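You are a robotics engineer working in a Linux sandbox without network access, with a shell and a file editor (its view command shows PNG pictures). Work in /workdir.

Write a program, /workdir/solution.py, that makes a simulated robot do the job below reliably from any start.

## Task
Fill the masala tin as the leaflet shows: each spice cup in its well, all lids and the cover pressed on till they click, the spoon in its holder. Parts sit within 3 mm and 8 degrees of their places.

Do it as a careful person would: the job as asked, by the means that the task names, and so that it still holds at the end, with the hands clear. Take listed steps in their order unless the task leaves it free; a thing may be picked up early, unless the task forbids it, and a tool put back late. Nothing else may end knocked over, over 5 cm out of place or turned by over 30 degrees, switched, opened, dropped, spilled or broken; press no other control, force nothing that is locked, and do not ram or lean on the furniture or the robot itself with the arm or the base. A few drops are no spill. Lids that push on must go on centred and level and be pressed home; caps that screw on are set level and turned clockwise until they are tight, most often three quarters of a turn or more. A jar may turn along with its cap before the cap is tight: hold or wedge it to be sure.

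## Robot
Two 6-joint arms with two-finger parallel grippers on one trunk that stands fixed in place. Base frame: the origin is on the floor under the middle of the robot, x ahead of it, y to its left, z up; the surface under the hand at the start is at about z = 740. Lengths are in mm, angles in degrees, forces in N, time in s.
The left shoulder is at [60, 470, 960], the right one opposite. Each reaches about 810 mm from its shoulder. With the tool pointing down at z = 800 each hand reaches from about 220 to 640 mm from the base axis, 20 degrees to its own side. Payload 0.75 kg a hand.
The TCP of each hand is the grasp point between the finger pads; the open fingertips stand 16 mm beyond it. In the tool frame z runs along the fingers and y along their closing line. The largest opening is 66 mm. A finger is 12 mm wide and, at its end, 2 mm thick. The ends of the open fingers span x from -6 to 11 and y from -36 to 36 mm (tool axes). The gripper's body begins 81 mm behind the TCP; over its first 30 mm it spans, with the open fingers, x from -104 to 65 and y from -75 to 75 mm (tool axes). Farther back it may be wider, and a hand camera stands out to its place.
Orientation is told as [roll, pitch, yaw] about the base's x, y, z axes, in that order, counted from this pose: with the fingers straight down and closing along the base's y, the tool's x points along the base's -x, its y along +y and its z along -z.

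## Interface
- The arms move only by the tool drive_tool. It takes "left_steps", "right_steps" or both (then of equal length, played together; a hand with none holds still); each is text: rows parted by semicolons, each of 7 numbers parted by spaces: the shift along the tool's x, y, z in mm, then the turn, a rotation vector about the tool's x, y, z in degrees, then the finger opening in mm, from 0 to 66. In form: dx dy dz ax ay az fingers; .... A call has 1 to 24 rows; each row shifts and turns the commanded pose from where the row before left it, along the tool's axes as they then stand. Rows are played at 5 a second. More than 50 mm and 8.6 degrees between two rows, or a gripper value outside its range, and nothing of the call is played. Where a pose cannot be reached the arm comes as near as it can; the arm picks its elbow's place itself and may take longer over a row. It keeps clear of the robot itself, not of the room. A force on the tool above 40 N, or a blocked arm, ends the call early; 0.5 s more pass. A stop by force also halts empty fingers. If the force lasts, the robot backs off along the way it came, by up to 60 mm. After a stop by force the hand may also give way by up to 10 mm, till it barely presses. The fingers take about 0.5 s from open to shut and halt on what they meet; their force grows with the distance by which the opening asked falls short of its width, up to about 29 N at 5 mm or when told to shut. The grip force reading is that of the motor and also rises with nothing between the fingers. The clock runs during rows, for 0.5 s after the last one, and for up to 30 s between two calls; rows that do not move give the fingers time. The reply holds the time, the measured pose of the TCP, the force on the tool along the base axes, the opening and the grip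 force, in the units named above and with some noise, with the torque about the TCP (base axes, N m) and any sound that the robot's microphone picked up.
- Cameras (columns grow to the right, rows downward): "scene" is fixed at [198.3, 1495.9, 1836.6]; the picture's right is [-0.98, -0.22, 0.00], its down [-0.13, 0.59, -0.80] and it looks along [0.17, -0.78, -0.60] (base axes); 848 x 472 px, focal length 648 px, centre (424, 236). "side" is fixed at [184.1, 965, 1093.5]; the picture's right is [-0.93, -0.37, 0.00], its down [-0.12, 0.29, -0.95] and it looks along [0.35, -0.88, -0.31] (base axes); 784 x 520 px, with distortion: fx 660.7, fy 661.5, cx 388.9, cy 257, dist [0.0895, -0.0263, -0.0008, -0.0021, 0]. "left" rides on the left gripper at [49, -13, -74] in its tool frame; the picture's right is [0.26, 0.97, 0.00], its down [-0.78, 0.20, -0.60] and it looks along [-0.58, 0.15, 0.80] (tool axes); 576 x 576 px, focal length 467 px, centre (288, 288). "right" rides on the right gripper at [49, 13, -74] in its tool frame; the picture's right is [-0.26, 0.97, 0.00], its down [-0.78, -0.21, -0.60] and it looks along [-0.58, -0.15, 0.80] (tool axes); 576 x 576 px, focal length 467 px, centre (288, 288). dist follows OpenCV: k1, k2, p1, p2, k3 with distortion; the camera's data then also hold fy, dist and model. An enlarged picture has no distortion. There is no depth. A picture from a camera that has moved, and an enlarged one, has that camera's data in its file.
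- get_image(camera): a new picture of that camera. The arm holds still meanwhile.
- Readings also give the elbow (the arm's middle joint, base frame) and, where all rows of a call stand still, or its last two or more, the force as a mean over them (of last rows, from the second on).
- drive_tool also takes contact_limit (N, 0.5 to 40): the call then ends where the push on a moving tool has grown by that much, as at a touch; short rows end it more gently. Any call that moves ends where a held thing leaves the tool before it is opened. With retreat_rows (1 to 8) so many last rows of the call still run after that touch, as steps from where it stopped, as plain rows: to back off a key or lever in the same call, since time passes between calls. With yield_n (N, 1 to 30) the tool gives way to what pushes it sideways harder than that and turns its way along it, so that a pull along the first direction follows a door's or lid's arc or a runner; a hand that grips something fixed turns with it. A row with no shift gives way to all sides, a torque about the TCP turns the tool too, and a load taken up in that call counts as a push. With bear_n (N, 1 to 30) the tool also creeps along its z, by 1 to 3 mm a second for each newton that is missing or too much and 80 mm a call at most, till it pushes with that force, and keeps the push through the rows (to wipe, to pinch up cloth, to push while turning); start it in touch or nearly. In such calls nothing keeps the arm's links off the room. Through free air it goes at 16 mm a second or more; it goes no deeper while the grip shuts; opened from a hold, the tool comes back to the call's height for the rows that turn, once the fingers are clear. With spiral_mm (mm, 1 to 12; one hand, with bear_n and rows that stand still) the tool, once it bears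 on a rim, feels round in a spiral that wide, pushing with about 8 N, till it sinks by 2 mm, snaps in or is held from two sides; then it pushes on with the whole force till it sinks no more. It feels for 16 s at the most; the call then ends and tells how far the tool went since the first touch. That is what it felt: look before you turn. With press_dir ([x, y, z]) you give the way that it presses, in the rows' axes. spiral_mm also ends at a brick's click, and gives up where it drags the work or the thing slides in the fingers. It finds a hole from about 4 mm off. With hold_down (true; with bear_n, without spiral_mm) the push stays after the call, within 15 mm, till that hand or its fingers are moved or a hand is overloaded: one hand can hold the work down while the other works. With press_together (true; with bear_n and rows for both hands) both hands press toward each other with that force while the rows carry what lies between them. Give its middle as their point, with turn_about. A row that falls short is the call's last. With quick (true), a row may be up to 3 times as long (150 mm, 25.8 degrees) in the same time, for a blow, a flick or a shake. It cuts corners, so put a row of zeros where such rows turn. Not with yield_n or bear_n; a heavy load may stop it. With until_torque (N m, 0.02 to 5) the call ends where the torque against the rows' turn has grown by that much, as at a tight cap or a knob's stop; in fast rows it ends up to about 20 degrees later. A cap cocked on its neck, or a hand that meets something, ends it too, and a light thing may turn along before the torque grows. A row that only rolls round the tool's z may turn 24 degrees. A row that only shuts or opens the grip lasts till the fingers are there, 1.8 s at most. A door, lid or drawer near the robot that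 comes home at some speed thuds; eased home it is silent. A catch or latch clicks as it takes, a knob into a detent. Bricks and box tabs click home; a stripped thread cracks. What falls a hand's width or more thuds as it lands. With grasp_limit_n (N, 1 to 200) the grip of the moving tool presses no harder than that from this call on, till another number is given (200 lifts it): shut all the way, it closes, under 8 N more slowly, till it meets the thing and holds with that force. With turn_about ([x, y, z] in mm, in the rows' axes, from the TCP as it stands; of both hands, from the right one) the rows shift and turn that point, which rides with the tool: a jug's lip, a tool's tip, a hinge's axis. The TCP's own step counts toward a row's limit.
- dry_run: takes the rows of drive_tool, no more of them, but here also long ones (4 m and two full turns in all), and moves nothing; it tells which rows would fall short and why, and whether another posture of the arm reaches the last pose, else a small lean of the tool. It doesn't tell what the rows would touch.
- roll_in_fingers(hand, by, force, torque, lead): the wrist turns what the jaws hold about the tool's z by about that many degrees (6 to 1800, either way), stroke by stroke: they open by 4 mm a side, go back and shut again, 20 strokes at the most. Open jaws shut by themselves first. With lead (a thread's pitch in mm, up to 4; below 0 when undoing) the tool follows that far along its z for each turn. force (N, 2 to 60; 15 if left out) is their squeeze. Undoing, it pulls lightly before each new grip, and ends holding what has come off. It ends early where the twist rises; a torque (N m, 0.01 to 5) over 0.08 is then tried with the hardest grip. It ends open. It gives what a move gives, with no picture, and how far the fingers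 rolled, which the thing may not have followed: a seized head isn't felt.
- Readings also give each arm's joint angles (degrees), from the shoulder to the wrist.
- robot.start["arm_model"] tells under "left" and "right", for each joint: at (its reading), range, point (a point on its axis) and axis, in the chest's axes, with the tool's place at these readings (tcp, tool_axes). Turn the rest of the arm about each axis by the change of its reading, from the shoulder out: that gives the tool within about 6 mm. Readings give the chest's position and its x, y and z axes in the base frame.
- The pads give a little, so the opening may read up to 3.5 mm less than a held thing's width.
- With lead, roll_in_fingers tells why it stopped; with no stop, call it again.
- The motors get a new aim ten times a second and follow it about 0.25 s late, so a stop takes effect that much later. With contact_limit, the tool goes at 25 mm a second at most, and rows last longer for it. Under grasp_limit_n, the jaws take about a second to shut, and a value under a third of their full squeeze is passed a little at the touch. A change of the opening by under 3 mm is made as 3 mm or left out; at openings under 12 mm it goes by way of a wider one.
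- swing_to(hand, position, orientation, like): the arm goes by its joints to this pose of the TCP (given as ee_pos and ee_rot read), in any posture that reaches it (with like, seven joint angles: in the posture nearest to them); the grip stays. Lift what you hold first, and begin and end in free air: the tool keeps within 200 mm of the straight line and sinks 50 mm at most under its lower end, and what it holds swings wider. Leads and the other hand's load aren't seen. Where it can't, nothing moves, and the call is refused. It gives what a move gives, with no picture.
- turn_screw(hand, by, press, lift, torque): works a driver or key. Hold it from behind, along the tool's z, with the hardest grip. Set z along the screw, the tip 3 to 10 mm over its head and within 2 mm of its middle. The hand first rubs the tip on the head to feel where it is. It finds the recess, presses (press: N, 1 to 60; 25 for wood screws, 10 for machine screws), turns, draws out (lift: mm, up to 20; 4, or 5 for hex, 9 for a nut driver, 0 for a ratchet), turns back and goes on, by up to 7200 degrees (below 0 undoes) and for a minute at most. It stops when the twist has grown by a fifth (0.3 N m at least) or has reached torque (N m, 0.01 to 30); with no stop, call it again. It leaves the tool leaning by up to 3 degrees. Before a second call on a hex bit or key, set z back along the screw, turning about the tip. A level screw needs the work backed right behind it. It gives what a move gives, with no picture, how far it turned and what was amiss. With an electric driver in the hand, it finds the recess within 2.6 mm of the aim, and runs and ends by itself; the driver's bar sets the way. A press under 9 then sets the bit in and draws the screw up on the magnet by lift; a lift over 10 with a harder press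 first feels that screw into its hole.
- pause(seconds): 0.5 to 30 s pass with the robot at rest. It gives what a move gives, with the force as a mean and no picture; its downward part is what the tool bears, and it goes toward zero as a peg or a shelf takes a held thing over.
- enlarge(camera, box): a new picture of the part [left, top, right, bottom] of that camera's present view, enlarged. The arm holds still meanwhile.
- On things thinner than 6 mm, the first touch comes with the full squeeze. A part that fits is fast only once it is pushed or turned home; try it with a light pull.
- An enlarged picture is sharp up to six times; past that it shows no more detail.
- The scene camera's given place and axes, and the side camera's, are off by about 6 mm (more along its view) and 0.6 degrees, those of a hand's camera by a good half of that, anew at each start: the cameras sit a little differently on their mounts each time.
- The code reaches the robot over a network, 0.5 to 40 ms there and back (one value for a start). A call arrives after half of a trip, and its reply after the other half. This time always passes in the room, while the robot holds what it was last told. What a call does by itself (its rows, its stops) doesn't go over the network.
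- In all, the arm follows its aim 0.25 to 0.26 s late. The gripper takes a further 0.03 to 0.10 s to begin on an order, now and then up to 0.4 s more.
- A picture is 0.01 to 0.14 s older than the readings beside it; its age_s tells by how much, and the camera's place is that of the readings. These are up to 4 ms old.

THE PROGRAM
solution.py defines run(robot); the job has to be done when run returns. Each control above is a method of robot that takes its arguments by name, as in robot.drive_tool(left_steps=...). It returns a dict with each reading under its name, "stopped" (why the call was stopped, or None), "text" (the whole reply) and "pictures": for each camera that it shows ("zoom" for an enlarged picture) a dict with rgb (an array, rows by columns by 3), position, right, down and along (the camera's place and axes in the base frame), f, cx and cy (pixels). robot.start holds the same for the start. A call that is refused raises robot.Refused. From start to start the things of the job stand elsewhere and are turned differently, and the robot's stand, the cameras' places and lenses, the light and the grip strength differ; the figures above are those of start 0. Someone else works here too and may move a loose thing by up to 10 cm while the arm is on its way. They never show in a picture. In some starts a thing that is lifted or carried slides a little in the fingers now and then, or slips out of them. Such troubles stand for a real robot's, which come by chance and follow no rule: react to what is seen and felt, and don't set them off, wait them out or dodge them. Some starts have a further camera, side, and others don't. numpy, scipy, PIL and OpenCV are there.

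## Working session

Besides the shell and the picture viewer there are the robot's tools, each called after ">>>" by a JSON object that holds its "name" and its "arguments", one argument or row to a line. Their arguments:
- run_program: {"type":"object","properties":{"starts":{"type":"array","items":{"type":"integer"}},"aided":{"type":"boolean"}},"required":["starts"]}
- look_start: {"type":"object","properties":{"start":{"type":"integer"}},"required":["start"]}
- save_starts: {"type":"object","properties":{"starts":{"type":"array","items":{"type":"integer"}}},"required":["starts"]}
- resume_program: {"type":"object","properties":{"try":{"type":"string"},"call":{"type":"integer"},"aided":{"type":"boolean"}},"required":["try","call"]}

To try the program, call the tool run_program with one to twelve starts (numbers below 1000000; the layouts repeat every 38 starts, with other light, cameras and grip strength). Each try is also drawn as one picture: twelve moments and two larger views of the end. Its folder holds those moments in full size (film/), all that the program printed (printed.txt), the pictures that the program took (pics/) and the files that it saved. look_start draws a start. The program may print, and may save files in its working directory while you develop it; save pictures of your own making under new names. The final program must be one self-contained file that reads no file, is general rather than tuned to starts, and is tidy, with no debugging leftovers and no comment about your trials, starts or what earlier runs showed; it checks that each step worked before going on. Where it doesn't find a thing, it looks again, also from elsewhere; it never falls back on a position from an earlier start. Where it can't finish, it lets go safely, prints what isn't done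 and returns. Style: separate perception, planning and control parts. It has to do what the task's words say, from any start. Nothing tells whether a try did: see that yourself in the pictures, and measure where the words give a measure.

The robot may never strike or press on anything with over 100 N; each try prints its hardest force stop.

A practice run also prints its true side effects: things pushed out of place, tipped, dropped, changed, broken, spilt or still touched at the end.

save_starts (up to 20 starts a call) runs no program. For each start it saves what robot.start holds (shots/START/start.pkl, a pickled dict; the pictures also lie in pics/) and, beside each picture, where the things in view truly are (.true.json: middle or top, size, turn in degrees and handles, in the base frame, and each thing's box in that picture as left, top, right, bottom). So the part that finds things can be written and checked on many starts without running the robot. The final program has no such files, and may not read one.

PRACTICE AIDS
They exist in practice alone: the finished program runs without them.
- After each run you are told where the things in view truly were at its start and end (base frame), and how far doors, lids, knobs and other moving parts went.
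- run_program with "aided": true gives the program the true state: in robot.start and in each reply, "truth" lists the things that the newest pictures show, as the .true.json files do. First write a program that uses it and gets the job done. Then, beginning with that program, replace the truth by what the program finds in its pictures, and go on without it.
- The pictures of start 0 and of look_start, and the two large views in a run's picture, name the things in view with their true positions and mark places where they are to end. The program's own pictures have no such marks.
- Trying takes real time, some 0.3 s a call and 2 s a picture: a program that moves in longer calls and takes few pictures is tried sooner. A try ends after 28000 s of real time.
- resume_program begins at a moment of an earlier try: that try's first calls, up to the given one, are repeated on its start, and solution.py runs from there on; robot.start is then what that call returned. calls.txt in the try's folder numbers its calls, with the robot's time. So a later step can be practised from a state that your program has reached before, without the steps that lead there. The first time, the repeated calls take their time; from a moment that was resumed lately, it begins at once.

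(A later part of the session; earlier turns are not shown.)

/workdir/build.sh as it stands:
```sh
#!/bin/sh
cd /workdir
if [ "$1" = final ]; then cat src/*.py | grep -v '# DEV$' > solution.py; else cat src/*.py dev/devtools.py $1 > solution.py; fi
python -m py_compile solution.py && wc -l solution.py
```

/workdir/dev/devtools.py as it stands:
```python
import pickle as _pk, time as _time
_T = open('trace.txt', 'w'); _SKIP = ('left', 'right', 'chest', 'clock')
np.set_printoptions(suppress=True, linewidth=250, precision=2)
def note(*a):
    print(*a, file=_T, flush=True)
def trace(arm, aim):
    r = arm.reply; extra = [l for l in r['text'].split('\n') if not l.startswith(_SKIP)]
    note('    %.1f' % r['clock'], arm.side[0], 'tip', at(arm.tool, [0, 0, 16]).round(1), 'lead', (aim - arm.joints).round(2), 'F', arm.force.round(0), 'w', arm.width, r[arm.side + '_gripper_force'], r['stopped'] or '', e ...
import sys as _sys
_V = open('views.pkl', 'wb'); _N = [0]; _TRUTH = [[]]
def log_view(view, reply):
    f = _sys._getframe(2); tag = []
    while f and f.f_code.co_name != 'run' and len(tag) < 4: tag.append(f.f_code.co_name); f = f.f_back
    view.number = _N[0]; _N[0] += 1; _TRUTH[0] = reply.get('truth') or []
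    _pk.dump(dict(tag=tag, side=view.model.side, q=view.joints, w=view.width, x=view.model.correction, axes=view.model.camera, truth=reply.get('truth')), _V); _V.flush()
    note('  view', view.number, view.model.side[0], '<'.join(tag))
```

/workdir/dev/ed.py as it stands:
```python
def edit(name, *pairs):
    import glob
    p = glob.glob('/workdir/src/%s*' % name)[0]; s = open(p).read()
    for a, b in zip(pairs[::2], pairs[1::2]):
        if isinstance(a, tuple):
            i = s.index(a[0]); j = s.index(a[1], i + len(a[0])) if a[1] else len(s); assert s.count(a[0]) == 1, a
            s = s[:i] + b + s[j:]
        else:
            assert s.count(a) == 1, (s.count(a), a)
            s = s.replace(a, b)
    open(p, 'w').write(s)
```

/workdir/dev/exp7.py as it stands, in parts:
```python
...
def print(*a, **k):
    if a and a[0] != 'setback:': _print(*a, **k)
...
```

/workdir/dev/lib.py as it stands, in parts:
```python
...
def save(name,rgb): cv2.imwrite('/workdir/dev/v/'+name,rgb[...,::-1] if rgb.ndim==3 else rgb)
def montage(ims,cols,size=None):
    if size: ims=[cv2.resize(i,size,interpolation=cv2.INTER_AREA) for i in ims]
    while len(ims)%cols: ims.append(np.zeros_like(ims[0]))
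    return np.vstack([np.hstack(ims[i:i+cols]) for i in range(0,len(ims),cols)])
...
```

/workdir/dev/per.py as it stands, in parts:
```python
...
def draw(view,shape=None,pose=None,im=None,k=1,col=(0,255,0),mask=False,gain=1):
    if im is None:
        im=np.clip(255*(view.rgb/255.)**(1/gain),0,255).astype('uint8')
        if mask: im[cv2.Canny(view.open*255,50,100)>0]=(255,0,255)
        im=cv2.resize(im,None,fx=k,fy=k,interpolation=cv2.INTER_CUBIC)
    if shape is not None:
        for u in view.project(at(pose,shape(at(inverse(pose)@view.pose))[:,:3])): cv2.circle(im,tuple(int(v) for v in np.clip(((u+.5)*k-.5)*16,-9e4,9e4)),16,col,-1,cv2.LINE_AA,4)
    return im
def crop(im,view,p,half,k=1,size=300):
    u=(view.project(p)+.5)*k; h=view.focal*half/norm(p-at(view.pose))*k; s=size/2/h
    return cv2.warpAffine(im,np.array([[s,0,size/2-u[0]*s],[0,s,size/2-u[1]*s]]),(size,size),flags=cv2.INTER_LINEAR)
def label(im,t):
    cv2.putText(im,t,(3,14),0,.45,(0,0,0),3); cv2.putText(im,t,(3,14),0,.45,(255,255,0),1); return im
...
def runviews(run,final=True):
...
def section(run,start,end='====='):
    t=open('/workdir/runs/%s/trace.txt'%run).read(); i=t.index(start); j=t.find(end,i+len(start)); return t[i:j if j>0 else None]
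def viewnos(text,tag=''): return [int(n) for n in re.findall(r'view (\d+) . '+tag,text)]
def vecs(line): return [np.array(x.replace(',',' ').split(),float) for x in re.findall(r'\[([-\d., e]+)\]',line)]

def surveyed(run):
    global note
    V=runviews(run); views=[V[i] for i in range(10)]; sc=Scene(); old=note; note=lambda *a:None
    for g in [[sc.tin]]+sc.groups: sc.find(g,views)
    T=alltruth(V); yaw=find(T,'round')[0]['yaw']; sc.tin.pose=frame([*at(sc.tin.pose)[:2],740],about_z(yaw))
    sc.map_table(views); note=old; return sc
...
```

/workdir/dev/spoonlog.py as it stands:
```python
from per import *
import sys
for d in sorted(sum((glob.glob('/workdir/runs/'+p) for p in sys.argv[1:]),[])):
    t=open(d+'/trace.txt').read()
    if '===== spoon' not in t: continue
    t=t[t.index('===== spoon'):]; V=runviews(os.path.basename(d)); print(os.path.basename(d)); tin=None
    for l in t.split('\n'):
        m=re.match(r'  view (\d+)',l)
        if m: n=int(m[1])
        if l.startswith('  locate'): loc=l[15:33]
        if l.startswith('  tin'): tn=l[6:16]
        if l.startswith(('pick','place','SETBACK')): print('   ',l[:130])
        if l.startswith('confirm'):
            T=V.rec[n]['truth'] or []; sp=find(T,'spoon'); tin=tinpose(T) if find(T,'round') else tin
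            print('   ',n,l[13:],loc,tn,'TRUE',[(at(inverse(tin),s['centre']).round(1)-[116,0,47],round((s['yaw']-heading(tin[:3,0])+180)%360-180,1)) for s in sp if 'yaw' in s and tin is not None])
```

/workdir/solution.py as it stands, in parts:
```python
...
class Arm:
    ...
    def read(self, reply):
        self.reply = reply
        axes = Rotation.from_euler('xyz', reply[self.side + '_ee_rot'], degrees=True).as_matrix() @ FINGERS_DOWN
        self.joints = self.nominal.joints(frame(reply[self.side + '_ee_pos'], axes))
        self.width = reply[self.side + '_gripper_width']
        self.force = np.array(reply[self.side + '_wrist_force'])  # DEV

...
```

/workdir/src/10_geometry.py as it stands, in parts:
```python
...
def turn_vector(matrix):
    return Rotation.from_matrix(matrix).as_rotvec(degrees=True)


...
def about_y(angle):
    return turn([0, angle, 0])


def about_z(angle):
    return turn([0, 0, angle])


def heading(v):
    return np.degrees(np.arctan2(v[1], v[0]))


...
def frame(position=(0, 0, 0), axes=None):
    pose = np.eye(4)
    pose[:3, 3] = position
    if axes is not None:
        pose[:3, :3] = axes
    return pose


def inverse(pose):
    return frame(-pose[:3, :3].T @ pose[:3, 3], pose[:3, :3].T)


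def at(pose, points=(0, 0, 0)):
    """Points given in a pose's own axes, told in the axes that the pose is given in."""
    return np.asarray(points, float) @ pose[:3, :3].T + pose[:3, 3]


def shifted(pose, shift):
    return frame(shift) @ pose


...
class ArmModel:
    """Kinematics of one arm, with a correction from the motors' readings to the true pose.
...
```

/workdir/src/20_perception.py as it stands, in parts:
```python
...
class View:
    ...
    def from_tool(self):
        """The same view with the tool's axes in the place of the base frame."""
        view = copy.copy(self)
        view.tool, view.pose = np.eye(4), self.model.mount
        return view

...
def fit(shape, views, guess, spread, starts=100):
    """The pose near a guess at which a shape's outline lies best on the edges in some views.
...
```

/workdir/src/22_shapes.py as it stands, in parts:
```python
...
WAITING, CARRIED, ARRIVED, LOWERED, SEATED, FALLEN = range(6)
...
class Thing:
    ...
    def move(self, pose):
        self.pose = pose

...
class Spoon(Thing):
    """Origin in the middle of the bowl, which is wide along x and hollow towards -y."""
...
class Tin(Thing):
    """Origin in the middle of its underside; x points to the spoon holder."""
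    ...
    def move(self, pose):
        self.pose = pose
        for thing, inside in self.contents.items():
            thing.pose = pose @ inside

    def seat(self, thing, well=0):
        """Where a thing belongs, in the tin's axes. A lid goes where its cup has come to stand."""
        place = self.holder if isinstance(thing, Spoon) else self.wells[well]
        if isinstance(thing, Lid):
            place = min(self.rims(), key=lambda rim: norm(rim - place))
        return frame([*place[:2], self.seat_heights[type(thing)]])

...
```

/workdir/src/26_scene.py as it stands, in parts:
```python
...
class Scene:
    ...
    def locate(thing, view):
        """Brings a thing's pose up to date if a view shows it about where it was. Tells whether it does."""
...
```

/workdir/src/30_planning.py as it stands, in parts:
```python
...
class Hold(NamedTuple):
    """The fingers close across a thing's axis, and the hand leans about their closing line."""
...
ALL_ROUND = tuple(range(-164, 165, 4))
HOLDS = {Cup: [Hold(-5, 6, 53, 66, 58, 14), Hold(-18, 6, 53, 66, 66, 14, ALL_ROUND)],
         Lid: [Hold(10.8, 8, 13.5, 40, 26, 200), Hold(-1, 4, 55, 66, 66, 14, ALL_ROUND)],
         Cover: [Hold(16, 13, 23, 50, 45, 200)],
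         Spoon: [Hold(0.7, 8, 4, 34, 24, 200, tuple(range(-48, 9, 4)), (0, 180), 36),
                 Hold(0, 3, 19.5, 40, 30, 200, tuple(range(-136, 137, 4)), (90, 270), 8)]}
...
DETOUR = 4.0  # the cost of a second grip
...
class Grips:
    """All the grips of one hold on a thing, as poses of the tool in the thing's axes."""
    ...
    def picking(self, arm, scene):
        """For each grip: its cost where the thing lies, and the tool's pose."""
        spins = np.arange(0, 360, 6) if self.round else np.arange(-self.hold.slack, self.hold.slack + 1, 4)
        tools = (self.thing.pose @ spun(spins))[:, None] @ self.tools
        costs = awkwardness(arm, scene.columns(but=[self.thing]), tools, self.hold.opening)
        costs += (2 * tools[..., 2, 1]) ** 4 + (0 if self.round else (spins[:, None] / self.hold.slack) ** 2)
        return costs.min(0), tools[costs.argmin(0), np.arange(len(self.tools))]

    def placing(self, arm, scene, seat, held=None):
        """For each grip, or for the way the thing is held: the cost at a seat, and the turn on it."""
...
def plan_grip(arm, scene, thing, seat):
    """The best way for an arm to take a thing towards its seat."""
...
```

```bash
cd /workdir && sed -n '/===== spoon/,$p' runs/035_start253/trace.txt | head -70 | cut -c1-220
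```

```text
===== spoon 0
    863.0 r tip [ 290.  -392.6 1062. ] lead [-0.09 -0.91 -0.01  0.05  0.35  0.39] F [6. 1. 2.] w 65.6 0.0  
    866.7 l tip [658.8 235.1 871.7] lead [ 0.08 -0.16 -1.52  0.36  0.26 -0.12] F [-10.   4.   0.] w 65.9 0.1  
  view 159 l look_at<inspect<fetch<try_to_install
  locate spoon (np.float64(0.61), array([685.04, 189.07, 810.36]), np.float64(0.9))
pick spoon left 8.48 [  30.01   60.11   43.23  -20.25   49.21 -140.27] lean 32 (0, 3) True at [685.04 189.07 810.36] 1
    871.1 l tip [685.1 189.9 842.2] lead [ 0.27 -0.19 -1.22 -0.4   0.05  0.07] F [-11.   8.   2.] w 40.0 0.1  
    872.1 l tip [686.  189.4 834.4] lead [ 0.21 -0.31 -0.39 -0.16 -0.07  0.05] F [ 1. -0.  2.] w 40.0 0.0  
  view 160 l grip<fetch<try_to_install<persist
  before grip 0.62 1.0 [-0.73  1.24 -0.22] 1.7
    873.0 l tip [683.9 190.1 832.9] lead [ 0.11 -1.27 -0.86 -0.01  0.32 -0.33] F [ 6. -3. -1.] w 40.0 0.2  
    874.8 l tip [683.2 191.7 803. ] lead [ 0.22 -0.7  -0.09 -0.54 -0.58  0.58] F [-6.  3.  3.] w 40.0 0.1  
    875.7 l tip [683.1 190.  804.7] lead [ 0.11 -1.43 -1.22 -0.28  0.36  0.11] F [-4.  2. -4.] w 40.0 0.2  
    876.6 l tip [685.8 190.5 807.8] lead [ 0.09 -1.47 -0.88  0.02  0.21 -0.29] F [11. -6. -2.] w 40.0 0.0  
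    877.5 l tip [684.2 190.8 807.1] lead [ 0.08 -1.5  -0.57  0.34  0.15 -0.3 ] F [-0. -0. -2.] w 40.0 0.1  
    878.5 l tip [684.6 191.  808.4] lead [ 0.16 -1.48 -0.39 -0.34 -0.29  0.16] F [ 3. -2.  0.] w 19.2 32.7  
    879.2 l tip [684.6 190.9 808.4] lead [ 0.15 -1.49 -0.36 -0.34 -0.31  0.16] F [ 1. -0.  1.] w 19.2 33.1  
    880.9 l tip [684.7 191.2 832.9] lead [ 0.12 -2.48 -1.12  0.06  0.33 -0.21] F [ 3. -1. -4.] w 19.2 33.1  
    882.0 l tip [684.5 191.2 859.1] lead [ 0.09 -2.37 -1.    0.05  0.11  0.01] F [ 5. -3. -5.] w 19.2 33.3  
  view 161 l check_load<lift<fetch<try_to_install
  in hand 0.5 0.64 0.88 [ 2.5  0.  13. ] [ 2.07 -0.03 12.36] [-1.19  0.04  0.  ]
place spoon [8.06] [54]
    887.4 l tip [431.2 194.8 899.6] lead [  1.75  -4.34   3.87  23.28 -29.98  64.47] F [12. -8. -0.] w 19.2 32.9  
    890.0 l tip [455.5  61.  899.6] lead [ 0.23 -2.5   0.24  0.2  -0.54  0.21] F [ 9. -6. -1.] w 19.2 33.4  
  view 162 l check_load<hover<set_down<fetch
  in hand 0.45 0.65 0.84 [ 2.07 -0.03 12.36] [ 2.47  0.15 11.67] [ 5.17 -1.29  0.03]
  tin 0.62 0.38 [448.86 -53.34 738.76] 86.1 0.6
  hover 33 [  6.2    4.23 -60.11] 5.9
    891.9 l tip [457.   61.2 838.6] lead [ 0.16 -0.63  0.15  0.09 -0.42 -0.11] F [ 2. -0.  2.] w 19.2 32.4  
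  view 163 l hover<set_down<fetch<try_to_install
  tin 0.62 0.13 [448.84 -53.87 739.46] 85.9 0.3
  hover 33 [ 0.54 -0.53  1.34] 0.5
    894.7 l tip [452.3  45.  829.9] lead [-1.12  0.74  0.46 -1.3  -0.04  0.13] F [-2. -3. 13.] w 18.9 32.8  
  lowered [ -5.21 -16.17  18.93] [-2.1 -2.7 13. ]
  view 164 l check_load<set_down<fetch<try_to_install
  in hand 0.25 0.3 0.82 [ 2.47  0.15 11.67] [ 2.98  0.13 11.76] [-2.56 -0.68  0.  ]
  sunk [-6.39 15.62 23.03] 2.7
    896.6 l tip [451.8  44.7 862. ] lead [-0.03 -2.57 -0.51  0.14 -0.05  0.02] F [ 2. -2. -5.] w 18.9 32.8  
    898.0 l tip [457.5  63.5 899.1] lead [ 0.14 -0.26 -1.09  0.41  0.41  0.27] F [-10.   7.  -1.] w 18.9 32.9  
  view 165 l check_load<hover<set_down<fetch
  in hand 0.33 0.31 0.87 [ 2.47  0.15 11.67] [ 2.82 -0.15 12.38] [-2.38  1.3  -0.01]
  tin 0.61 0.34 [448.54 -53.49 738.88] 86.0 0.6
  hover 33 [  3.97   4.23 -59.48] 5.7
    900.0 l tip [456.1  62.2 839.7] lead [ 0.23 -0.43 -0.28 -0.31 -0.08  0.11] F [ 0. -0.  3.] w 18.9 33.4  
  view 166 l hover<set_down<fetch<try_to_install
  tin 0.55 0.13 [448.85 -54.02 739.57] 86.9 0.2
  hover 33 [-0.38  1.64  0.03] 1.1
    900.9 l tip [455.   64.  838.6] lead [ 0.12 -1.48 -0.47 -0.11 -0.04  0.01] F [ 1. -1. -1.] w 18.9 33.5  
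    901.8 l tip [456.9  62.4 843.1] lead [ 0.12 -1.29 -0.45  0.02 -0.21 -0.05] F [-1.  1. -1.] w 18.9 32.7  
    902.8 l tip [455.6  63.7 838.3] lead [ 0.11 -1.44 -0.17  0.11 -0.22  0.17] F [ 7. -6.  0.] w 18.9 32.9  
    905.5 l tip [454.5  64.2 810. ] lead [-0.02 -0.79 -0.1   0.44 -0.34 -0.17] F [-10.   7.  -0.] w 18.9 33.0  
  lowered [-0.91  0.06 -0.7 ] [-9.7  7.  -0.3]
  view 167 l check_load<set_down<fetch<try_to_install
  in hand 0.25 0.35 0.81 [ 2.47  0.15 11.67] [ 2.95  0.05 12.41] [ 0.2 -0.2 -0. ]
  sunk [ 2.22 -1.49  3.3 ] 0.4
    906.5 l tip [454.5  64.4 810.3] lead [ 0.14 -1.35 -0.51  0.05 -0.04  0.11] F [-6.  4. -1.] w 29.8 0.1  
    907.3 l tip [454.7  64.2 810.9] lead [ 0.13 -1.32 -0.44  0.05 -0.07  0.15] F [-5.  4. -2.] w 29.8 0.1  
    908.8 l tip [455.3  64.9 841. ] lead [ 0.12 -2.37 -0.65  0.19  0.07  0.02] F [ 2. -2. -5.] w 29.8 0.1  
    912.4 l tip [456.  129.5 899.1] lead [-0.2  -1.72 -0.08  0.31 -0.14  0.27] F [ 6. -4. -4.] w 65.9 0.0  
  view 168 l look_at<inspect<try_to_install<persist
  tin 0.47 0.87 [449.44 -54.31 740.65] 86.1 0.2
  locate spoon None
    917.8 l tip [407.2  82.1 875.4] lead [  2.37   0.74  -4.23 -11.     2.86 -12.19] F [-5.  7. -1.] w 65.9 0.1  
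    919.2 l tip [419.9  85.4 879.5] lead [ 0.25 -0.42 -0.87 -0.15  0.24 -0.06] F [-3.  3.  1.] w 65.9 0.1  
  view 169 l look_at<inspect<try_to_install<persist
  tin 0.53 0.59 [448.22 -53.59 741.51] 86.2 0.5
  locate spoon None
    922.5 l tip [411.6  52.9 881.4] lead [ 0.3  -1.76 -0.22 -0.37  0.1   0.46] F [ 4. -6. -2.] w 65.9 0.0  
  view 170 l look_at<inspect<try_to_install<persist
  tin 0.62 0.33 [449.25 -54.38 741.08] 86.3 0.2
```

```bash
cd /workdir/dev && cat > sp25.py <<'EOF'
from per import *
import per,types,sys
per.note=lambda *a:None
REST=np.array([17,-14,104,0,105,0.])
np.set_printoptions(suppress=True,linewidth=250,precision=1)
def scene_for(run):
    t=section(run,'===== spoon'); sc=surveyed(run)
    l=[l for l in t.split('\n') if l.startswith('  tin')][0]; p=vecs(l)[0]; yaw=float(l.split(']')[1].split()[0])
    sc.tin.pose=frame([*p[:2],740],about_z(yaw))
    for g in sc.groups[:3]:
        for i,th in enumerate(g): sc.tin.contents[th]=frame([*Tin.wells[i][:2],Tin.seat_heights[type(th)]])
    sc.tin.move(sc.tin.pose)
    V=runviews(run); v=V[viewnos(t)[0]]; print(sc.locate(sc.spoon,v),at(sc.spoon.pose),heading(sc.spoon.pose[:3,0]),p,yaw)
    return sc
if __name__=='__main__':
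  for run in sys.argv[1:]:
    sc=scene_for(run)
    arms=[types.SimpleNamespace(model=ArmModel(s),joints=REST,side=s) for s in ('left','right')]
    for a in arms:
        for h in HOLDS[Spoon]:
            g=Grips(sc.spoon,h); pk=g.picking(a,sc)[0]; pl,sp=g.placing(a,sc,sc.tin.pose@sc.tin.seat(sc.spoon))
            for s in (0,1):
                print(a.side,h[:2],h.sides[s],' '.join('%d:%.1f/%.1f(%d)'%x for x in list(zip(g.leans,pk,pl,sp))[s::4] if min(x[1],x[2])<15))
EOF
python sp25.py 035_start253 033_start236
```

```text
True [685.1 188.9 810.2] -89.5576639700297 [448.9 -53.3 738.8] 86.1
left (0.7, 8) 0 -48:0.5/10.0(-44) -40:0.8/9.7(-42) -32:inf/9.4(-42) -24:inf/8.2(-40) -16:inf/8.1(-36) -8:inf/7.8(-26) 0:inf/0.2(0) 8:inf/0.3(0)
left (0.7, 8) 180 -48:inf/2.2(0) -40:inf/1.9(0) -32:inf/1.7(0) -24:inf/0.5(0) -16:inf/0.3(0) -8:inf/0.2(0) 0:inf/0.2(0) 8:inf/7.9(-26)
left (0, 3) 90 -88:6.7/12.7(76) -80:1.7/11.7(70) -72:1.1/11.1(64) -64:0.7/10.6(60) -56:0.5/10.2(56) -48:0.3/9.8(52) -40:0.1/9.5(50) -32:0.5/9.3(50) -24:inf/8.1(50) -16:inf/7.9(48) -8:inf/7.9(44) 0:inf/0.4(0) 8:inf/0.5(0) 16:inf/0.7(0) 24:inf/0.9(0) 32:inf/1.1(0) 40:inf/1.4(0) 48:inf/1.7(0) 56:inf/2.1(0) 64:inf/2.7(0) 72:inf/7.3(0)
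left (0, 3) 270 -88:inf/13.0(-104) -80:inf/12.1(-102) -72:inf/4.5(0) -64:inf/3.7(0) -56:inf/3.2(0) -48:inf/2.8(0) -40:inf/2.4(0) -32:inf/2.1(0) -24:inf/0.8(0) -16:inf/0.6(0) -8:inf/0.4(0) 0:inf/0.3(0) 8:inf/7.8(44) 16:inf/7.9(48) 24:inf/8.0(50) 32:0.3/8.2(50) 40:0.2/8.5(50) 48:0.3/8.8(52) 56:0.5/9.2(56) 64:0.8/9.6(60) 72:15.1/14.1(66)
right (0.7, 8) 0 -48:inf/10.5(-62) -40:inf/1.9(0) -32:inf/1.6(0) -24:inf/8.1(-26)
right (0.7, 8) 180 -48:inf/11.1(114) -40:inf/10.8(-166) -32:inf/10.4(150) -24:inf/9.4(148)
right (0, 3) 90 -72:inf/13.1(-172) -64:inf/12.4(-170) -56:inf/11.9(-160) -48:inf/11.5(-156) -40:inf/9.7(-76) -32:inf/9.5(-88) -24:inf/9.0(-114) 24:inf/8.6(38) 32:inf/8.4(20) 40:inf/4.7(4) 48:inf/2.6(2) 56:inf/2.9(0) 64:inf/3.7(2) 72:inf/10.3(4)
right (0, 3) 270 -72:inf/7.4(4) -64:inf/4.6(2) -56:inf/3.9(0) -48:inf/3.7(2) -40:inf/8.5(6) -32:inf/9.3(22) -24:inf/8.4(58) 24:inf/8.9(-102) 32:inf/8.6(-86) 40:inf/8.7(-76) 48:inf/10.5(-156) 56:inf/10.8(-158) 64:inf/11.3(-164)
True [638.7 123.2 809.9] -92.1434727616004 [400.8 -33.5 741.3] 179.9
left (0.7, 8) 0 -48:0.3/9.6(30) -40:0.4/9.2(18) -32:0.9/8.9(16) -24:inf/2.2(2) -16:inf/0.4(0) -8:inf/0.2(0) 0:inf/0.2(0) 8:inf/0.3(0)
left (0.7, 8) 180 -48:inf/10.9(-142) -40:inf/10.6(-148) -32:inf/2.0(0) -24:inf/0.5(0) -16:inf/0.3(0) -8:inf/0.2(0) 0:inf/0.2(0) 8:inf/0.2(0)
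left (0, 3) 90 -88:7.3/70.1(-22) -80:1.6/36.0(-18) -72:1.0/25.3(-16) -64:0.5/12.0(-10) -56:0.3/4.6(0) -48:0.2/3.7(0) -40:0.1/3.1(0) -32:0.1/2.4(0) -24:inf/0.8(0) -16:inf/0.6(0) -8:inf/0.4(0) 0:inf/0.3(0) 8:inf/1.1(0) 16:inf/7.9(-48) 24:inf/8.1(-56) 32:inf/8.7(-58) 40:inf/9.1(110) 48:inf/10.3(144) 56:inf/10.7(150) 64:inf/11.2(154)
left (0, 3) 270 -64:inf/13.8(170) -56:inf/11.9(160) -48:inf/10.6(118) -40:inf/10.2(110) -32:inf/9.5(-58) -24:inf/8.1(-54) -16:inf/8.0(-48) -8:inf/0.9(0) 0:inf/0.5(0) 8:inf/0.5(0) 16:inf/0.7(0) 24:inf/0.9(0) 32:0.1/1.4(0) 40:0.1/2.1(0) 48:0.2/2.7(0) 56:0.3/3.9(0) 64:0.6/9.8(-26) 72:17.7/14.0(-26)
right (0.7, 8) 0 -48:inf/9.6(-30) -40:inf/2.1(0) -32:inf/1.7(0) -24:inf/0.5(0) -16:inf/0.3(0) -8:inf/0.3(0) 0:inf/0.2(0) 8:inf/0.3(0)
right (0.7, 8) 180 -48:inf/10.9(142) -40:inf/10.6(148) -32:inf/2.0(0) -24:inf/0.5(0) -16:inf/0.3(0) -8:inf/0.2(0) 0:inf/0.2(0) 8:inf/0.2(0)
right (0, 3) 90 -64:inf/13.8(-170) -56:inf/12.0(-160) -48:inf/10.6(-118) -40:inf/10.0(-96) -32:inf/9.4(46) -24:inf/1.3(0) -16:inf/0.8(0) -8:inf/0.6(0) 0:inf/0.4(0) 8:inf/0.5(0) 16:inf/0.7(0) 24:inf/1.0(0) 32:inf/1.6(0) 40:inf/2.1(0) 48:inf/2.5(0) 56:inf/3.7(0) 64:inf/9.8(26) 72:inf/13.9(26)
right (0, 3) 270 -64:inf/12.0(10) -56:inf/4.4(0) -48:inf/3.5(0) -40:inf/3.1(0) -32:inf/2.5(0) -24:inf/1.0(0) -16:inf/0.6(0) -8:inf/0.4(0) 0:inf/0.3(0) 8:inf/0.4(0) 16:inf/0.6(0) 24:inf/1.1(0) 32:inf/8.6(-90) 40:inf/9.0(-102) 48:inf/10.2(-144) 56:inf/10.7(-150) 64:inf/11.2(-154)
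```

```bash
cd /workdir/dev && python spoonlog.py 030_start139 032_start177 033_start236 029_start138 031_start198 032_start198 032_start214 033_start229 | cut -c1-210; for r in 030_start139 032_start177 033_start236 029_start138 031_start198 032_start198 032_start214; do echo $r; sed -n '/===== spoon/,$p' ../runs/$r/trace.txt | grep -e "in hand" -e lowered -e sunk -e ^pick| head -7 | cut -c1-130; done
```

```text
029_start138
    pick spoon left 1.01 [ 40.7   56.89  46.01 -13.87  56.08  33.61] lean -24 (0, 3) True at [578.21  75.29 810.52] 0
    place spoon [0.59] [0]
    149  [ 1.03  1.41 -2.16] 1.9 17.4 (np.float64(0.66), 0.57 0.46  TRUE [(array([1.1, 1.4, 0. ]), np.float64(15.0))]
    SETBACK the spoon is not home
    150  [ 0.05 -0.99 -1.91] 0.4 16.5 (np.float64(0.57), 0.6 0.85 [ TRUE [(array([1.1, 1.4, 0. ]), np.float64(15.0))]
    pick spoon right 0.38 [64.7  27.26 99.52  5.5  52.23 54.08] lean 4 (0.7, 8) True at [229.25 -82.01 812.01] 0
    place spoon [0.08] [0]
    156  [-0.51 -1.42 -1.64] 0.4 0.6 (np.float64(0.55), 0.61 0.84  TRUE [(array([0.1, 1.4, 0. ]), np.float64(0.0))]
030_start139
    pick spoon left 8.41 [  29.7    58.76   45.97  -19.66   46.72 -140.97] lean 32 (0, 3) True at [684.76 189.19 810.41] 1
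    place spoon [8.04] [50]
    156  [1.41 1.61 0.33] 0.7 49.8 (np.float64(0.69), 0.52 0.52  TRUE [(array([0.1, 0.4, 0. ]), np.float64(51.0))]
    SETBACK the spoon is not home
    157  [ 1.51 -0.42  0.53] 1.7 129.8 (np.float64(0.77), 0.7 0.17 [ TRUE [(array([0.1, 0.4, 0. ]), np.float64(51.0))]
    pick spoon left 1.24 [ 42.82  47.12  62.01   1.15  71.63 -27.85] lean 0 (0.7, 8) True at [459.33 111.2  812.62] 2
    place spoon [0.27] [0]
    163  [-0.    0.51 -0.19] 0.6 179.6 (np.float64(0.75), 0.62 0.22  TRUE [(array([0.1, 0.4, 0. ]), np.float64(-180.0))]
    SETBACK the spoon is not home
    164  [-0.04  0.55  0.23] 0.7 179.8 (np.float64(0.74), 0.6 0.22 [ TRUE [(array([0.1, 0.4, 0. ]), np.float64(-180.0))]
    pick spoon left 0.42 [ 41.47  42.78  70.76   4.64  62.47 127.89] lean 4 (0.7, 8) True at [458.33 109.95 811.2 ] 1
    place spoon [0.31] [0]
    170  [ 1.51 -0.12  0.28] 0.5 2.4 (np.float64(0.58), 0.51 0.97  TRUE [(array([0.1, 0.4, 0. ]), np.float64(1.0))]
031_start198
    pick spoon left 1.77 [ 34.19  59.2   42.85 -13.8   54.07  19.1 ] lean -28 (0, 3) True at [639.38 123.86 811.76] 0
    SETBACK the fingers do not hold the spoon
    pick spoon left 9.01 [ 34.31  59.06  44.85 -15.07  50.9   17.11] lean -28 (0.7, 8) True at [639.35 123.96 809.38] 2
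    place spoon [8.94] [52]
    194  [ 0.14 -0.2   0.25] 0.9 51.2 (np.float64(0.69), 0.57 0.32  TRUE [(array([-1. , -1.2,  0. ]), np.float64(52.0))]
    SETBACK the spoon is not home
    195  [ 0.28 -0.12 -1.53] 0.6 51.5 (np.float64(0.57), 0.53 0.91  TRUE [(array([-1. , -1.2,  0. ]), np.float64(52.0))]
    pick spoon right 1.5 [54.68 35.99 84.03  5.69 66.87 37.98] lean 8 (0.7, 8) True at [312.35 -86.1  812.46] 1
    place spoon [0.11] [0]
    202  [ 0.92 -1.26 -0.52] 0.9 4.4 (np.float64(0.66), 0.59 0.85  TRUE [(array([ 0. , -1.2,  0. ]), np.float64(0.0))]
032_start177
    pick spoon left 8.4 [  29.9    59.09   45.36  -19.89   47.16 -140.57] lean 32 (0, 3) True at [684.55 188.22 810.8 ] 1
    place spoon [7.96] [46]
    SETBACK the tin is not where it was
    place spoon [7.76] [44]
    170  [ 0.39  0.98 -2.24] 1.6 45.7 (np.float64(0.62), 0.52 0.52  TRUE [(array([ 0.5, -1. ,  0. ]), np.float64(45.0))]
    SETBACK the spoon is not home
    171  [-0.5   0.64  1.79] 0.1 43.8 (np.float64(0.69), 0.7 0.17 [ TRUE [(array([ 0.5, -1. ,  0. ]), np.float64(45.0))]
    pick spoon left 0.97 [ 47.84  52.41  51.56  -1.21  78.69 153.3 ] lean -4 (0.7, 8) True at [443.12  68.91 813.87] 0
    place spoon [0.14] [0]
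    177  [ 0.78 -0.01 -0.29] 0.9 1.2 (np.float64(0.63), 0.71 0.16  TRUE [(array([0.4, 0. , 0. ]), np.float64(0.0))]
032_start198
    pick spoon left 1.4 [ 34.17  59.12  43.11 -13.7   53.94  18.84] lean -28 (0, 3) True at [638.82 124.1  811.24] 0
    SETBACK the fingers do not hold the spoon
    pick spoon left 8.12 [ 33.36  59.15  44.76 -11.16  50.33   9.59] lean -28 (0.7, 8) True at [640.57 124.02 808.26] 1
    place spoon [7.81] [28]
    180  [ 0.35  0.9  -0.3 ] 0.5 27.6 (np.float64(0.62), 0.63 0.21  TRUE [(array([0. , 0.2, 0. ]), np.float64(27.0))]
    SETBACK the spoon is not home
    182  [1.5  3.28 0.06] 0.7 32.1 (np.float64(0.65), 0.61 1.0 [ TRUE [(array([0. , 0.2, 0. ]), np.float64(27.0))]
    pick spoon right 0.59 [61.54 32.68 89.72  2.82 60.64 40.  ] lean 4 (0.7, 8) True at [270.6  -67.74 812.33] 0
    place spoon [0.1] [0]
    188  [-0.21 -1.57 -0.91] 1.1 1.9 (np.float64(0.53), 0.57 0.81  TRUE [(array([0. , 0.2, 0. ]), np.float64(-1.0))]
032_start214
    pick spoon right 6.51 [ 49.64  67.11  37.64 -25.49  23.39  35.48] lean -52 (0, 3) True at [578.03  75.01 810.34] 0
    SETBACK the fingers do not hold the spoon
    pick spoon left 1.03 [ 33.2   52.09  57.51  15.56  44.16 -30.57] lean -24 (0, 3) True at [578.71  79.57 809.2 ] 5
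    place spoon [0.57] [0]
    183  [ 0.99 -0.01 -0.14] 1.5 1.5 (np.float64(0.66), 0.57 0.53  TRUE [(array([ 0. , -0.3,  0. ]), np.float64(1.0))]
033_start229
    pick spoon left 1.67 [ 23.47  55.5   52.56  35.76  60.52 -79.5 ] lean -32 (0.7, 8) True at [574.97 128.96 808.59] 1
    place spoon [0.23] [0]
    143  [-0.9  -0.61 -0.53] 0.9 8.1 (np.float64(0.57), 0.58 0.71  TRUE [(array([0.2, 0.2, 0. ]), np.float64(1.0))]
    SETBACK the spoon is not home
    145  [ 1.43 -0.62 -1.15] 1.4 4.7 (np.float64(0.65), 0.63 0.91  TRUE [(array([0.2, 0.2, 0. ]), np.float64(1.0))]
    147  [ 1.24 -3.12 -1.69] 1.1 6.0 (np.float64(0.62), 0.63 0.92  TRUE [(array([0.2, 0.2, 0. ]), np.float64(1.0))]
    SETBACK the spoon is not home
    149  [ 1.34 -0.71 -1.83] 1.4 5.2 (np.float64(0.61), 0.64 0.92  TRUE [(array([0.2, 0.2, 0. ]), np.float64(1.0))]
    pick spoon right 0.33 [ 52.81  24.66 104.69  -2.7   47.25 -24.59] lean 0 (0.7, 8) True at [ 319.84 -146.34  810.75] 1
    place spoon [0.1] [0]
    156  [ 1.97 -0.13 -1.36] 1.5 6.7 (np.float64(0.58), 0.65 0.92  TRUE [(array([0.2, 0.2, 0. ]), np.float64(-1.0))]
    SETBACK the spoon is not home
    157  [ 1.17  0.11 -0.71] 0.5 0.8 (np.float64(0.53), 0.58 0.93  TRUE [(array([0.2, 0.2, 0. ]), np.float64(-1.0))]
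    159  [ 1.4  -0.49 -1.39] 1.5 6.6 (np.float64(0.63), 0.63 0.92  TRUE [(array([0.2, 0.2, 0. ]), np.float64(-1.0))]
    SETBACK the spoon is not home
    161  [ 0.95  1.14 -2.12] 1.5 5.7 (np.float64(0.63), 0.64 0.91  TRUE [(array([0.2, 0.2, 0. ]), np.float64(-1.0))]
    pick spoon right 0.35 [ 52.92  24.77 104.5   -2.9   47.35 -23.31] lean 0 (0.7, 8) True at [ 319.97 -145.63  810.74] 2
    place spoon [0.16] [0]
    168  [ 1.3  -3.02 -1.7 ] 1.5 9.8 (np.float64(0.58), 0.63 0.93  TRUE [(array([0.2, 0.2, 0. ]), np.float64(-2.0))]
    SETBACK the spoon is not home
    169  [ 1.33 -0.25 -0.99] 0.3 1.3 (np.float64(0.55), 0.58 0.93  TRUE [(array([0.2, 0.2, 0. ]), np.float64(-2.0))]
    171  [ 1.76 -0.95 -1.34] 1.3 7.3 (np.float64(0.6),  0.64 0.93  TRUE [(array([0.2, 0.2, 0. ]), np.float64(-2.0))]
    SETBACK the spoon is not home
    172  [ 1.04  0.16 -0.98] 0.4 1.0 (np.float64(0.55), 0.59 0.94  TRUE [(array([0.2, 0.2, 0. ]), np.float64(-2.0))]
    173  [ 1.04 -0.04 -1.05] 0.6 1.1 (np.float64(0.53), 0.59 0.93  TRUE [(array([0.2, 0.2, 0. ]), np.float64(-2.0))]
033_start236
    pick spoon left 1.91 [  37.75   58.68   46.96  -28.19   51.83 -136.59] lean 32 (0, 3) True at [638.88 122.12 808.85] 1
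    place spoon [2.81] [0]
    143  [-2.16  0.97 -0.59] 1.0 2.1 (np.float64(0.56), 0.6 0.23 [ TRUE [(array([-2.,  1.,  0.]), np.float64(2.0))]
030_start139
pick spoon left 8.41 [  29.7    58.76   45.97  -19.66   46.72 -140.97] lean 32 (0, 3) True at [684.76 189.19 810.41] 1
  in hand 0.57 0.64 0.89 [ 2.5  0.  13. ] [ 3.07 -0.07 12.14] [-0.43  1.02 -0.  ]
  in hand 0.5 0.55 0.86 [ 3.07 -0.07 12.14] [ 3.74 -0.09 10.34] [1.34 0.8  0.  ]
  lowered [-0.66 -0.15 -0.15] [-7.3  4.6  1.8]
  in hand 0.58 0.6 0.81 [ 3.07 -0.07 12.14] [ 2.76 -0.21 12.23] [-0.49 -0.   -0.  ]
  sunk [0.38 0.56 3.85] 0.3
pick spoon left 1.24 [ 42.82  47.12  62.01   1.15  71.63 -27.85] lean 0 (0.7, 8) True at [459.33 111.2  812.62] 2
032_start177
pick spoon left 8.4 [  29.9    59.09   45.36  -19.89   47.16 -140.57] lean 32 (0, 3) True at [684.55 188.22 810.8 ] 1
  in hand 0.51 0.6 0.88 [ 2.5  0.  13. ] [ 2.15 -0.51 13.4 ] [ 1.31  0.78 -0.  ]
  in hand 0.56 0.61 0.88 [ 2.15 -0.51 13.4 ] [ 2.4  -1.   12.85] [-0.23 -0.53  0.  ]
  in hand 0.52 0.52 0.87 [ 2.15 -0.51 13.4 ] [ 2.7  -0.56 12.13] [-0.28 -0.    0.  ]
  lowered [-0.38 -0.07  0.26] [-9.3  5.8  0.3]
  in hand 0.44 0.57 0.81 [ 2.15 -0.51 13.4 ] [ 2.55 -0.16 12.67] [-1.94  0.42 -0.  ]
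  sunk [0.53 0.3  5.11] 1.9
033_start236
pick spoon left 1.91 [  37.75   58.68   46.96  -28.19   51.83 -136.59] lean 32 (0, 3) True at [638.88 122.12 808.85] 1
  in hand 0.52 0.64 0.88 [ 2.5  0.  13. ] [ 3.26  0.1  11.22] [0.41 1.34 0.  ]
  in hand 0.44 0.51 0.87 [ 3.26  0.1  11.22] [ 3.39  0.2  10.51] [ 1.15 -2.18  0.  ]
  lowered [2.12 0.07 0.57] [-0.5  2.5  3.5]
  in hand 0.56 0.6 0.77 [ 3.26  0.1  11.22] [ 3.17  0.17 10.86] [-2.2   0.05  0.  ]
  sunk [-2.12 -0.06  4.57] 0.3
029_start138
pick spoon left 1.01 [ 40.7   56.89  46.01 -13.87  56.08  33.61] lean -24 (0, 3) True at [578.21  75.29 810.52] 0
  in hand 0.69 0.7 0.84 [ 2.5  0.  13. ] [ 2.57  0.37 13.32] [0.1  0.71 0.  ]
  in hand 0.56 0.54 0.85 [ 2.57  0.37 13.32] [ 2.62  0.64 13.55] [-0.13 -0.05  0.  ]
  lowered [-0.73  0.14  0.33] [-1.5  3.2  2.5]
  in hand 0.4 0.5 0.73 [ 2.57  0.37 13.32] [ 2.28  0.36 14.64] [3.36 1.43 0.  ]
  sunk [0.76 0.65 3.23] 3.7
pick spoon right 0.38 [64.7  27.26 99.52  5.5  52.23 54.08] lean 4 (0.7, 8) True at [229.25 -82.01 812.01] 0
031_start198
pick spoon left 1.77 [ 34.19  59.2   42.85 -13.8   54.07  19.1 ] lean -28 (0, 3) True at [639.38 123.86 811.76] 0
pick spoon left 9.01 [ 34.31  59.06  44.85 -15.07  50.9   17.11] lean -28 (0.7, 8) True at [639.35 123.96 809.38] 2
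  in hand 0.62 0.76 0.76 [2.83 0.   8.62] [ 1.88 -0.28  9.61] [ 1.61 -0.29  0.  ]
  in hand 0.69 0.71 0.75 [ 1.88 -0.28  9.61] [ 1.32 -0.37  9.3 ] [ 0.08  0.84 -0.  ]
  lowered [-0.84 -1.31  1.42] [-4.6  6.6  2.4]
  in hand 0.63 0.65 0.61 [ 1.88 -0.28  9.61] [ 0.93 -0.1  10.9 ] [ 0.17 -3.23 -0.  ]
  sunk [1.54 0.21 5.42] 0.2
032_start198
pick spoon left 1.4 [ 34.17  59.12  43.11 -13.7   53.94  18.84] lean -28 (0, 3) True at [638.82 124.1  811.24] 0
pick spoon left 8.12 [ 33.36  59.15  44.76 -11.16  50.33   9.59] lean -28 (0.7, 8) True at [640.57 124.02 808.26] 1
  in hand 0.68 0.73 0.77 [2.83 0.   8.62] [ 1.67 -0.13  8.57] [1.06 3.56 0.  ]
  in hand 0.6 0.65 0.75 [ 1.67 -0.13  8.57] [ 2.61 -0.51  7.43] [ 0.47 -0.77  0.  ]
  lowered [-1.71 -0.21 -0.09] [-2.5  5.1  2.4]
  in hand 0.34 0.35 0.61 [ 1.67 -0.13  8.57] [ 1.94 -0.02  8.38] [-0.48 -0.79 -0.  ]
  sunk [ 1.61 -0.6   3.91] 0.3
032_start214
pick spoon right 6.51 [ 49.64  67.11  37.64 -25.49  23.39  35.48] lean -52 (0, 3) True at [578.03  75.01 810.34] 0
pick spoon left 1.03 [ 33.2   52.09  57.51  15.56  44.16 -30.57] lean -24 (0, 3) True at [578.71  79.57 809.2 ] 5
  in hand 0.64 0.72 0.84 [ 2.5  0.  13. ] [ 1.12 -0.01 13.78] [-1.57 -0.55 -0.  ]
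  in hand 0.62 0.62 0.85 [ 1.12 -0.01 13.78] [ 1.03 -0.01 13.99] [-0.23  0.06  0.  ]
  lowered [-0.01 -0.03  1.69] [ 0.8 -2.6  2.7]
  in hand 0.62 0.72 0.75 [ 1.12 -0.01 13.78] [ 0.94 -0.04 14.03] [2.05 0.38 0.  ]
  sunk [0.03 0.02 5.69] 0.4
```

```bash
cd /workdir/dev && cp -r ../src /tmp/src_bak_035 && python - <<'EOF'
from ed import edit
edit('30','''    slack: float = 0.0  # how far the shutting fingers may turn a thing that is not round
''','''    slack: float = 0.0  # how far the shutting fingers may turn a thing that is not round
    risk: float = 0.0  # a cost for a hold that is less sure
''',
'''Hold(-18, 6, 53, 66, 66, 14, ALL_ROUND)],''','''Hold(-18, 6, 53, 66, 66, 14, ALL_ROUND, risk=1)],''',
'''Hold(-1, 4, 55, 66, 66, 14, ALL_ROUND)],''','''Hold(-1, 4, 55, 66, 66, 14, ALL_ROUND, risk=1)],''',
'''(90, 270), 8)]}''','''(90, 270), 8, risk=10)]}''',
'''            self.costs = (self.leans / 50) ** 2 + (self.leans < -30)
''','''            end_on = np.abs(self.leans - 34) < 25  # to the camera, so that the bowl hides the handle
            self.costs = (self.leans / 50) ** 2 + (self.leans < -30) + DETOUR * end_on
''',
'''        return costs.min(0), tools[costs.argmin(0), np.arange(len(self.tools))]''','''        return costs.min(0) + self.hold.risk, tools[costs.argmin(0), np.arange(len(self.tools))]''',
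'''* DETOUR + rank + min(placing.min(), 5)''','''* DETOUR + min(placing.min(), 5)''')
EOF
cat > piv.py <<'EOF'
from per import *
import per
per.note=lambda *a:None
np.set_printoptions(suppress=True,linewidth=250,precision=1)
def test(run,nos,hold,lean,side,state):
    V=runviews(run); sp=Spoon(); g=Grips(sp,HOLDS[Spoon][hold]); ims=[]
    i=[k for k in range(len(g.leans)) if g.leans[k]==lean][side]; held=inverse(g.tools[i])
    for n,st in zip(nos,state):
        sp.state=st; view=V[n].from_tool(); out=[]
        spreads = np.array([(0.3, 0.2, 0.3, 0.5, 1, 0), (3, 0.7, 3, 1.5, 6, 0), (1, 0.4, 1, 1, 3, 0)])
        if abs(held[1, 0]) > 0.7: spreads = spreads[:, [1, 0, 2, 4, 3, 5]]
        for p in (0,15,-15,30,-30):
            s=fit(sp.outline,[view],frame(at(held),about_y(p)@held[:3,:3]),spreads[1],300); s=fit(sp.outline,[view],s.pose,spreads[2],30)
            out.append((s.support,s.share,turn_vector(s.pose[:3,:3]@held[:3,:3].T)[1],s))
        print(run,n,st,' '.join('%.2f/%.2f:%.0f'%o[:3] for o in out))
        b=max(out,key=lambda o:o[0])[3]
        ims.append(label(crop(draw(view,sp.outline,b.pose,k=2),view,at(held,[0,0,-15]),35,2,330),str(n)))
    return ims
ims=test('035_start253',[161,162,164,165,167],1,32,1,[CARRIED,ARRIVED,LOWERED,ARRIVED,LOWERED])
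n=viewnos(section('032_start198','===== spoon'),'check_load')[:3]
ims+=test('032_start198',n,0,-28,0,[CARRIED,ARRIVED,LOWERED])
save('z.png',montage(ims,4))
EOF
python piv.py
```

```text
035_start253 161 1 0.65/0.88:-1 0.65/0.87:4 0.65/0.88:-1 0.27/0.87:23 0.16/0.89:-22
035_start253 162 2 0.56/0.88:1 0.50/0.86:6 0.55/0.89:0 0.23/0.88:30 0.19/0.89:-27
035_start253 164 3 0.32/0.82:2 0.51/0.80:15 0.39/0.80:-11 0.47/0.80:16 0.35/0.81:-24
035_start253 165 2 0.34/0.87:2 0.42/0.88:9 0.30/0.90:-7 0.38/0.89:15 0.20/0.87:-25
035_start253 167 3 0.34/0.80:-5 0.49/0.78:16 0.43/0.80:-13 0.43/0.79:22 0.26/0.80:-24
032_start198 176 1 0.73/0.77:4 0.62/0.65:7 0.65/0.78:0 0.50/0.44:27 0.47/0.61:-39
032_start198 177 2 0.63/0.76:2 0.60/0.56:10 0.45/0.77:-4 0.43/0.42:30 0.28/0.84:-29
032_start198 179 3 0.37/0.59:2 0.28/0.59:15 0.39/0.67:-11 0.27/0.65:30 0.46/0.43:-33
```

View /workdir/dev/v/z.png

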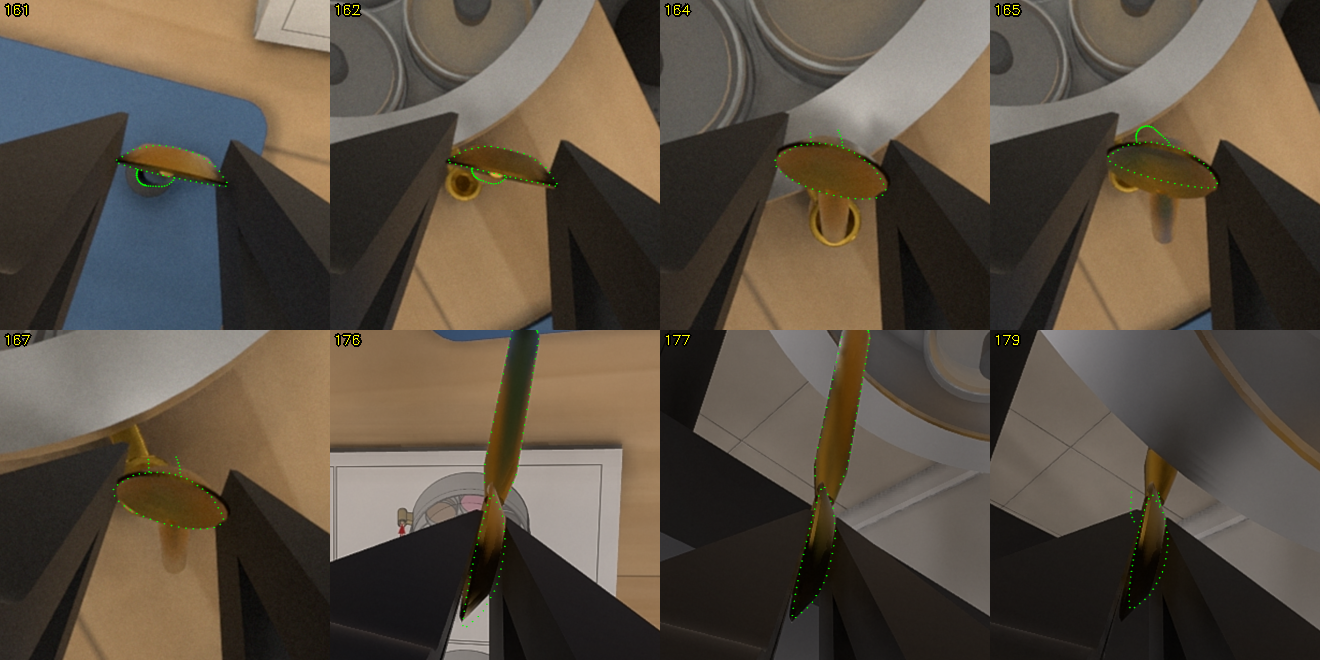

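```bash
cd /workdir/dev && cat > sp26.py <<'EOF'
from sp25 import *
from multiprocessing import Pool
def one(run):
    import io,contextlib
    with contextlib.redirect_stdout(io.StringIO()): sc=scene_for(run)
    arms=[types.SimpleNamespace(model=ArmModel(s),joints=REST,side=s) for s in ('left','right')]
    out=[]
    for d in ([0,0],[60,0],[0,-80],[40,-60]):
        s2=copy.deepcopy(sc); s2.spoon.pose=shifted(s2.spoon.pose,[*d,0])
        a,p=min(((a,plan_grip(a,s2,s2.spoon,s2.tin.pose@s2.tin.seat(s2.spoon))) for a in arms),key=lambda x:x[1].cost)
        out.append('%s %.1f %s lean %d %s'%(a.side[0],p.cost,'edge' if p.hold.risk else 'flat',round(np.degrees(np.arctan2(p.held[0,2],-p.held[2,2]))),'' if p.direct else 'LAY'))
    print(run,int(run.split('start')[1])%38,at(sc.spoon.pose)[:2],' | '.join(out),flush=True)
if __name__=='__main__':
    with Pool(2) as P: P.map(one,['035_start253','033_start236','035_start252','032_start214','032_start198','029_start138','033_start232','035_start260','035_start256','034_start249','034_start240','033_start229'],1)
EOF
python sp26.py
```

```text
035_start253 25 [685.1 188.9] l 10.4 flat lean -44  | l 20.1 edge lean 60  | l 11.2 flat lean -48  | l 21.4 edge lean 64 
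033_start236 8 [638.7 123.2] l 8.9 flat lean -28  | l 14.1 edge lean -48  | l 10.5 flat lean -44  | l 16.2 edge lean -52 
035_start252 24 [574.9  75. ] l 0.8 flat lean -28  | l 3.5 flat lean -36  | r 2.3 flat lean -40  | r 11.3 flat lean -48 
032_start214 24 [578.1  75. ] l 9.6 flat lean -28  | l 10.5 flat lean -44  | r 3.4 flat lean -36  | l 10.7 flat lean -48 
032_start198 8 [638.9 124.1] l 9.7 flat lean -40  | l 12.0 flat lean -48  | l 10.4 flat lean -48  | l 17.4 edge lean -56 
029_start138 24 [578.   75.3] l 8.2 flat lean -28  | l 9.9 flat lean -44  | r 3.4 flat lean -36  | l 10.4 flat lean -48 
033_start232 4 [690.7 271.6] l 2.4 flat lean -40  | l 19.9 edge lean -40  | l 2.8 flat lean -40  | l 19.9 edge lean -44 
035_start260 32 [583.  136.8] l 2.0 flat lean -40  | l 2.1 flat lean -40  | l 2.0 flat lean -40  | l 2.2 flat lean -40 
035_start256 28 [680.6 284.6] l 1.2 flat lean -28  | l 12.3 flat lean -48  | l 2.4 flat lean -40  | l 4.8 flat lean -44 
034_start249 21 [584.5 126.4] l 1.8 flat lean -36  | l 2.3 flat lean -40  | l 2.0 flat lean -36  | l 2.5 flat lean -40 
033_start229 1 [574.9 129.7] l 1.8 flat lean -32  | l 2.1 flat lean -36  | l 1.8 flat lean -36  | l 2.2 flat lean -40 
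034_start240 12 [584.1 125.4] l 1.8 flat lean -36  | l 2.3 flat lean -40  | l 2.0 flat lean -36  | l 2.5 flat lean -40 
```

```bash
cd /workdir && ./build.sh && cat src/*.py | grep -v '# DEV$' | awk 'length>120'; python -c "import ast;ast.parse(open('solution.py').read())"
```

```text
1922 solution.py
```

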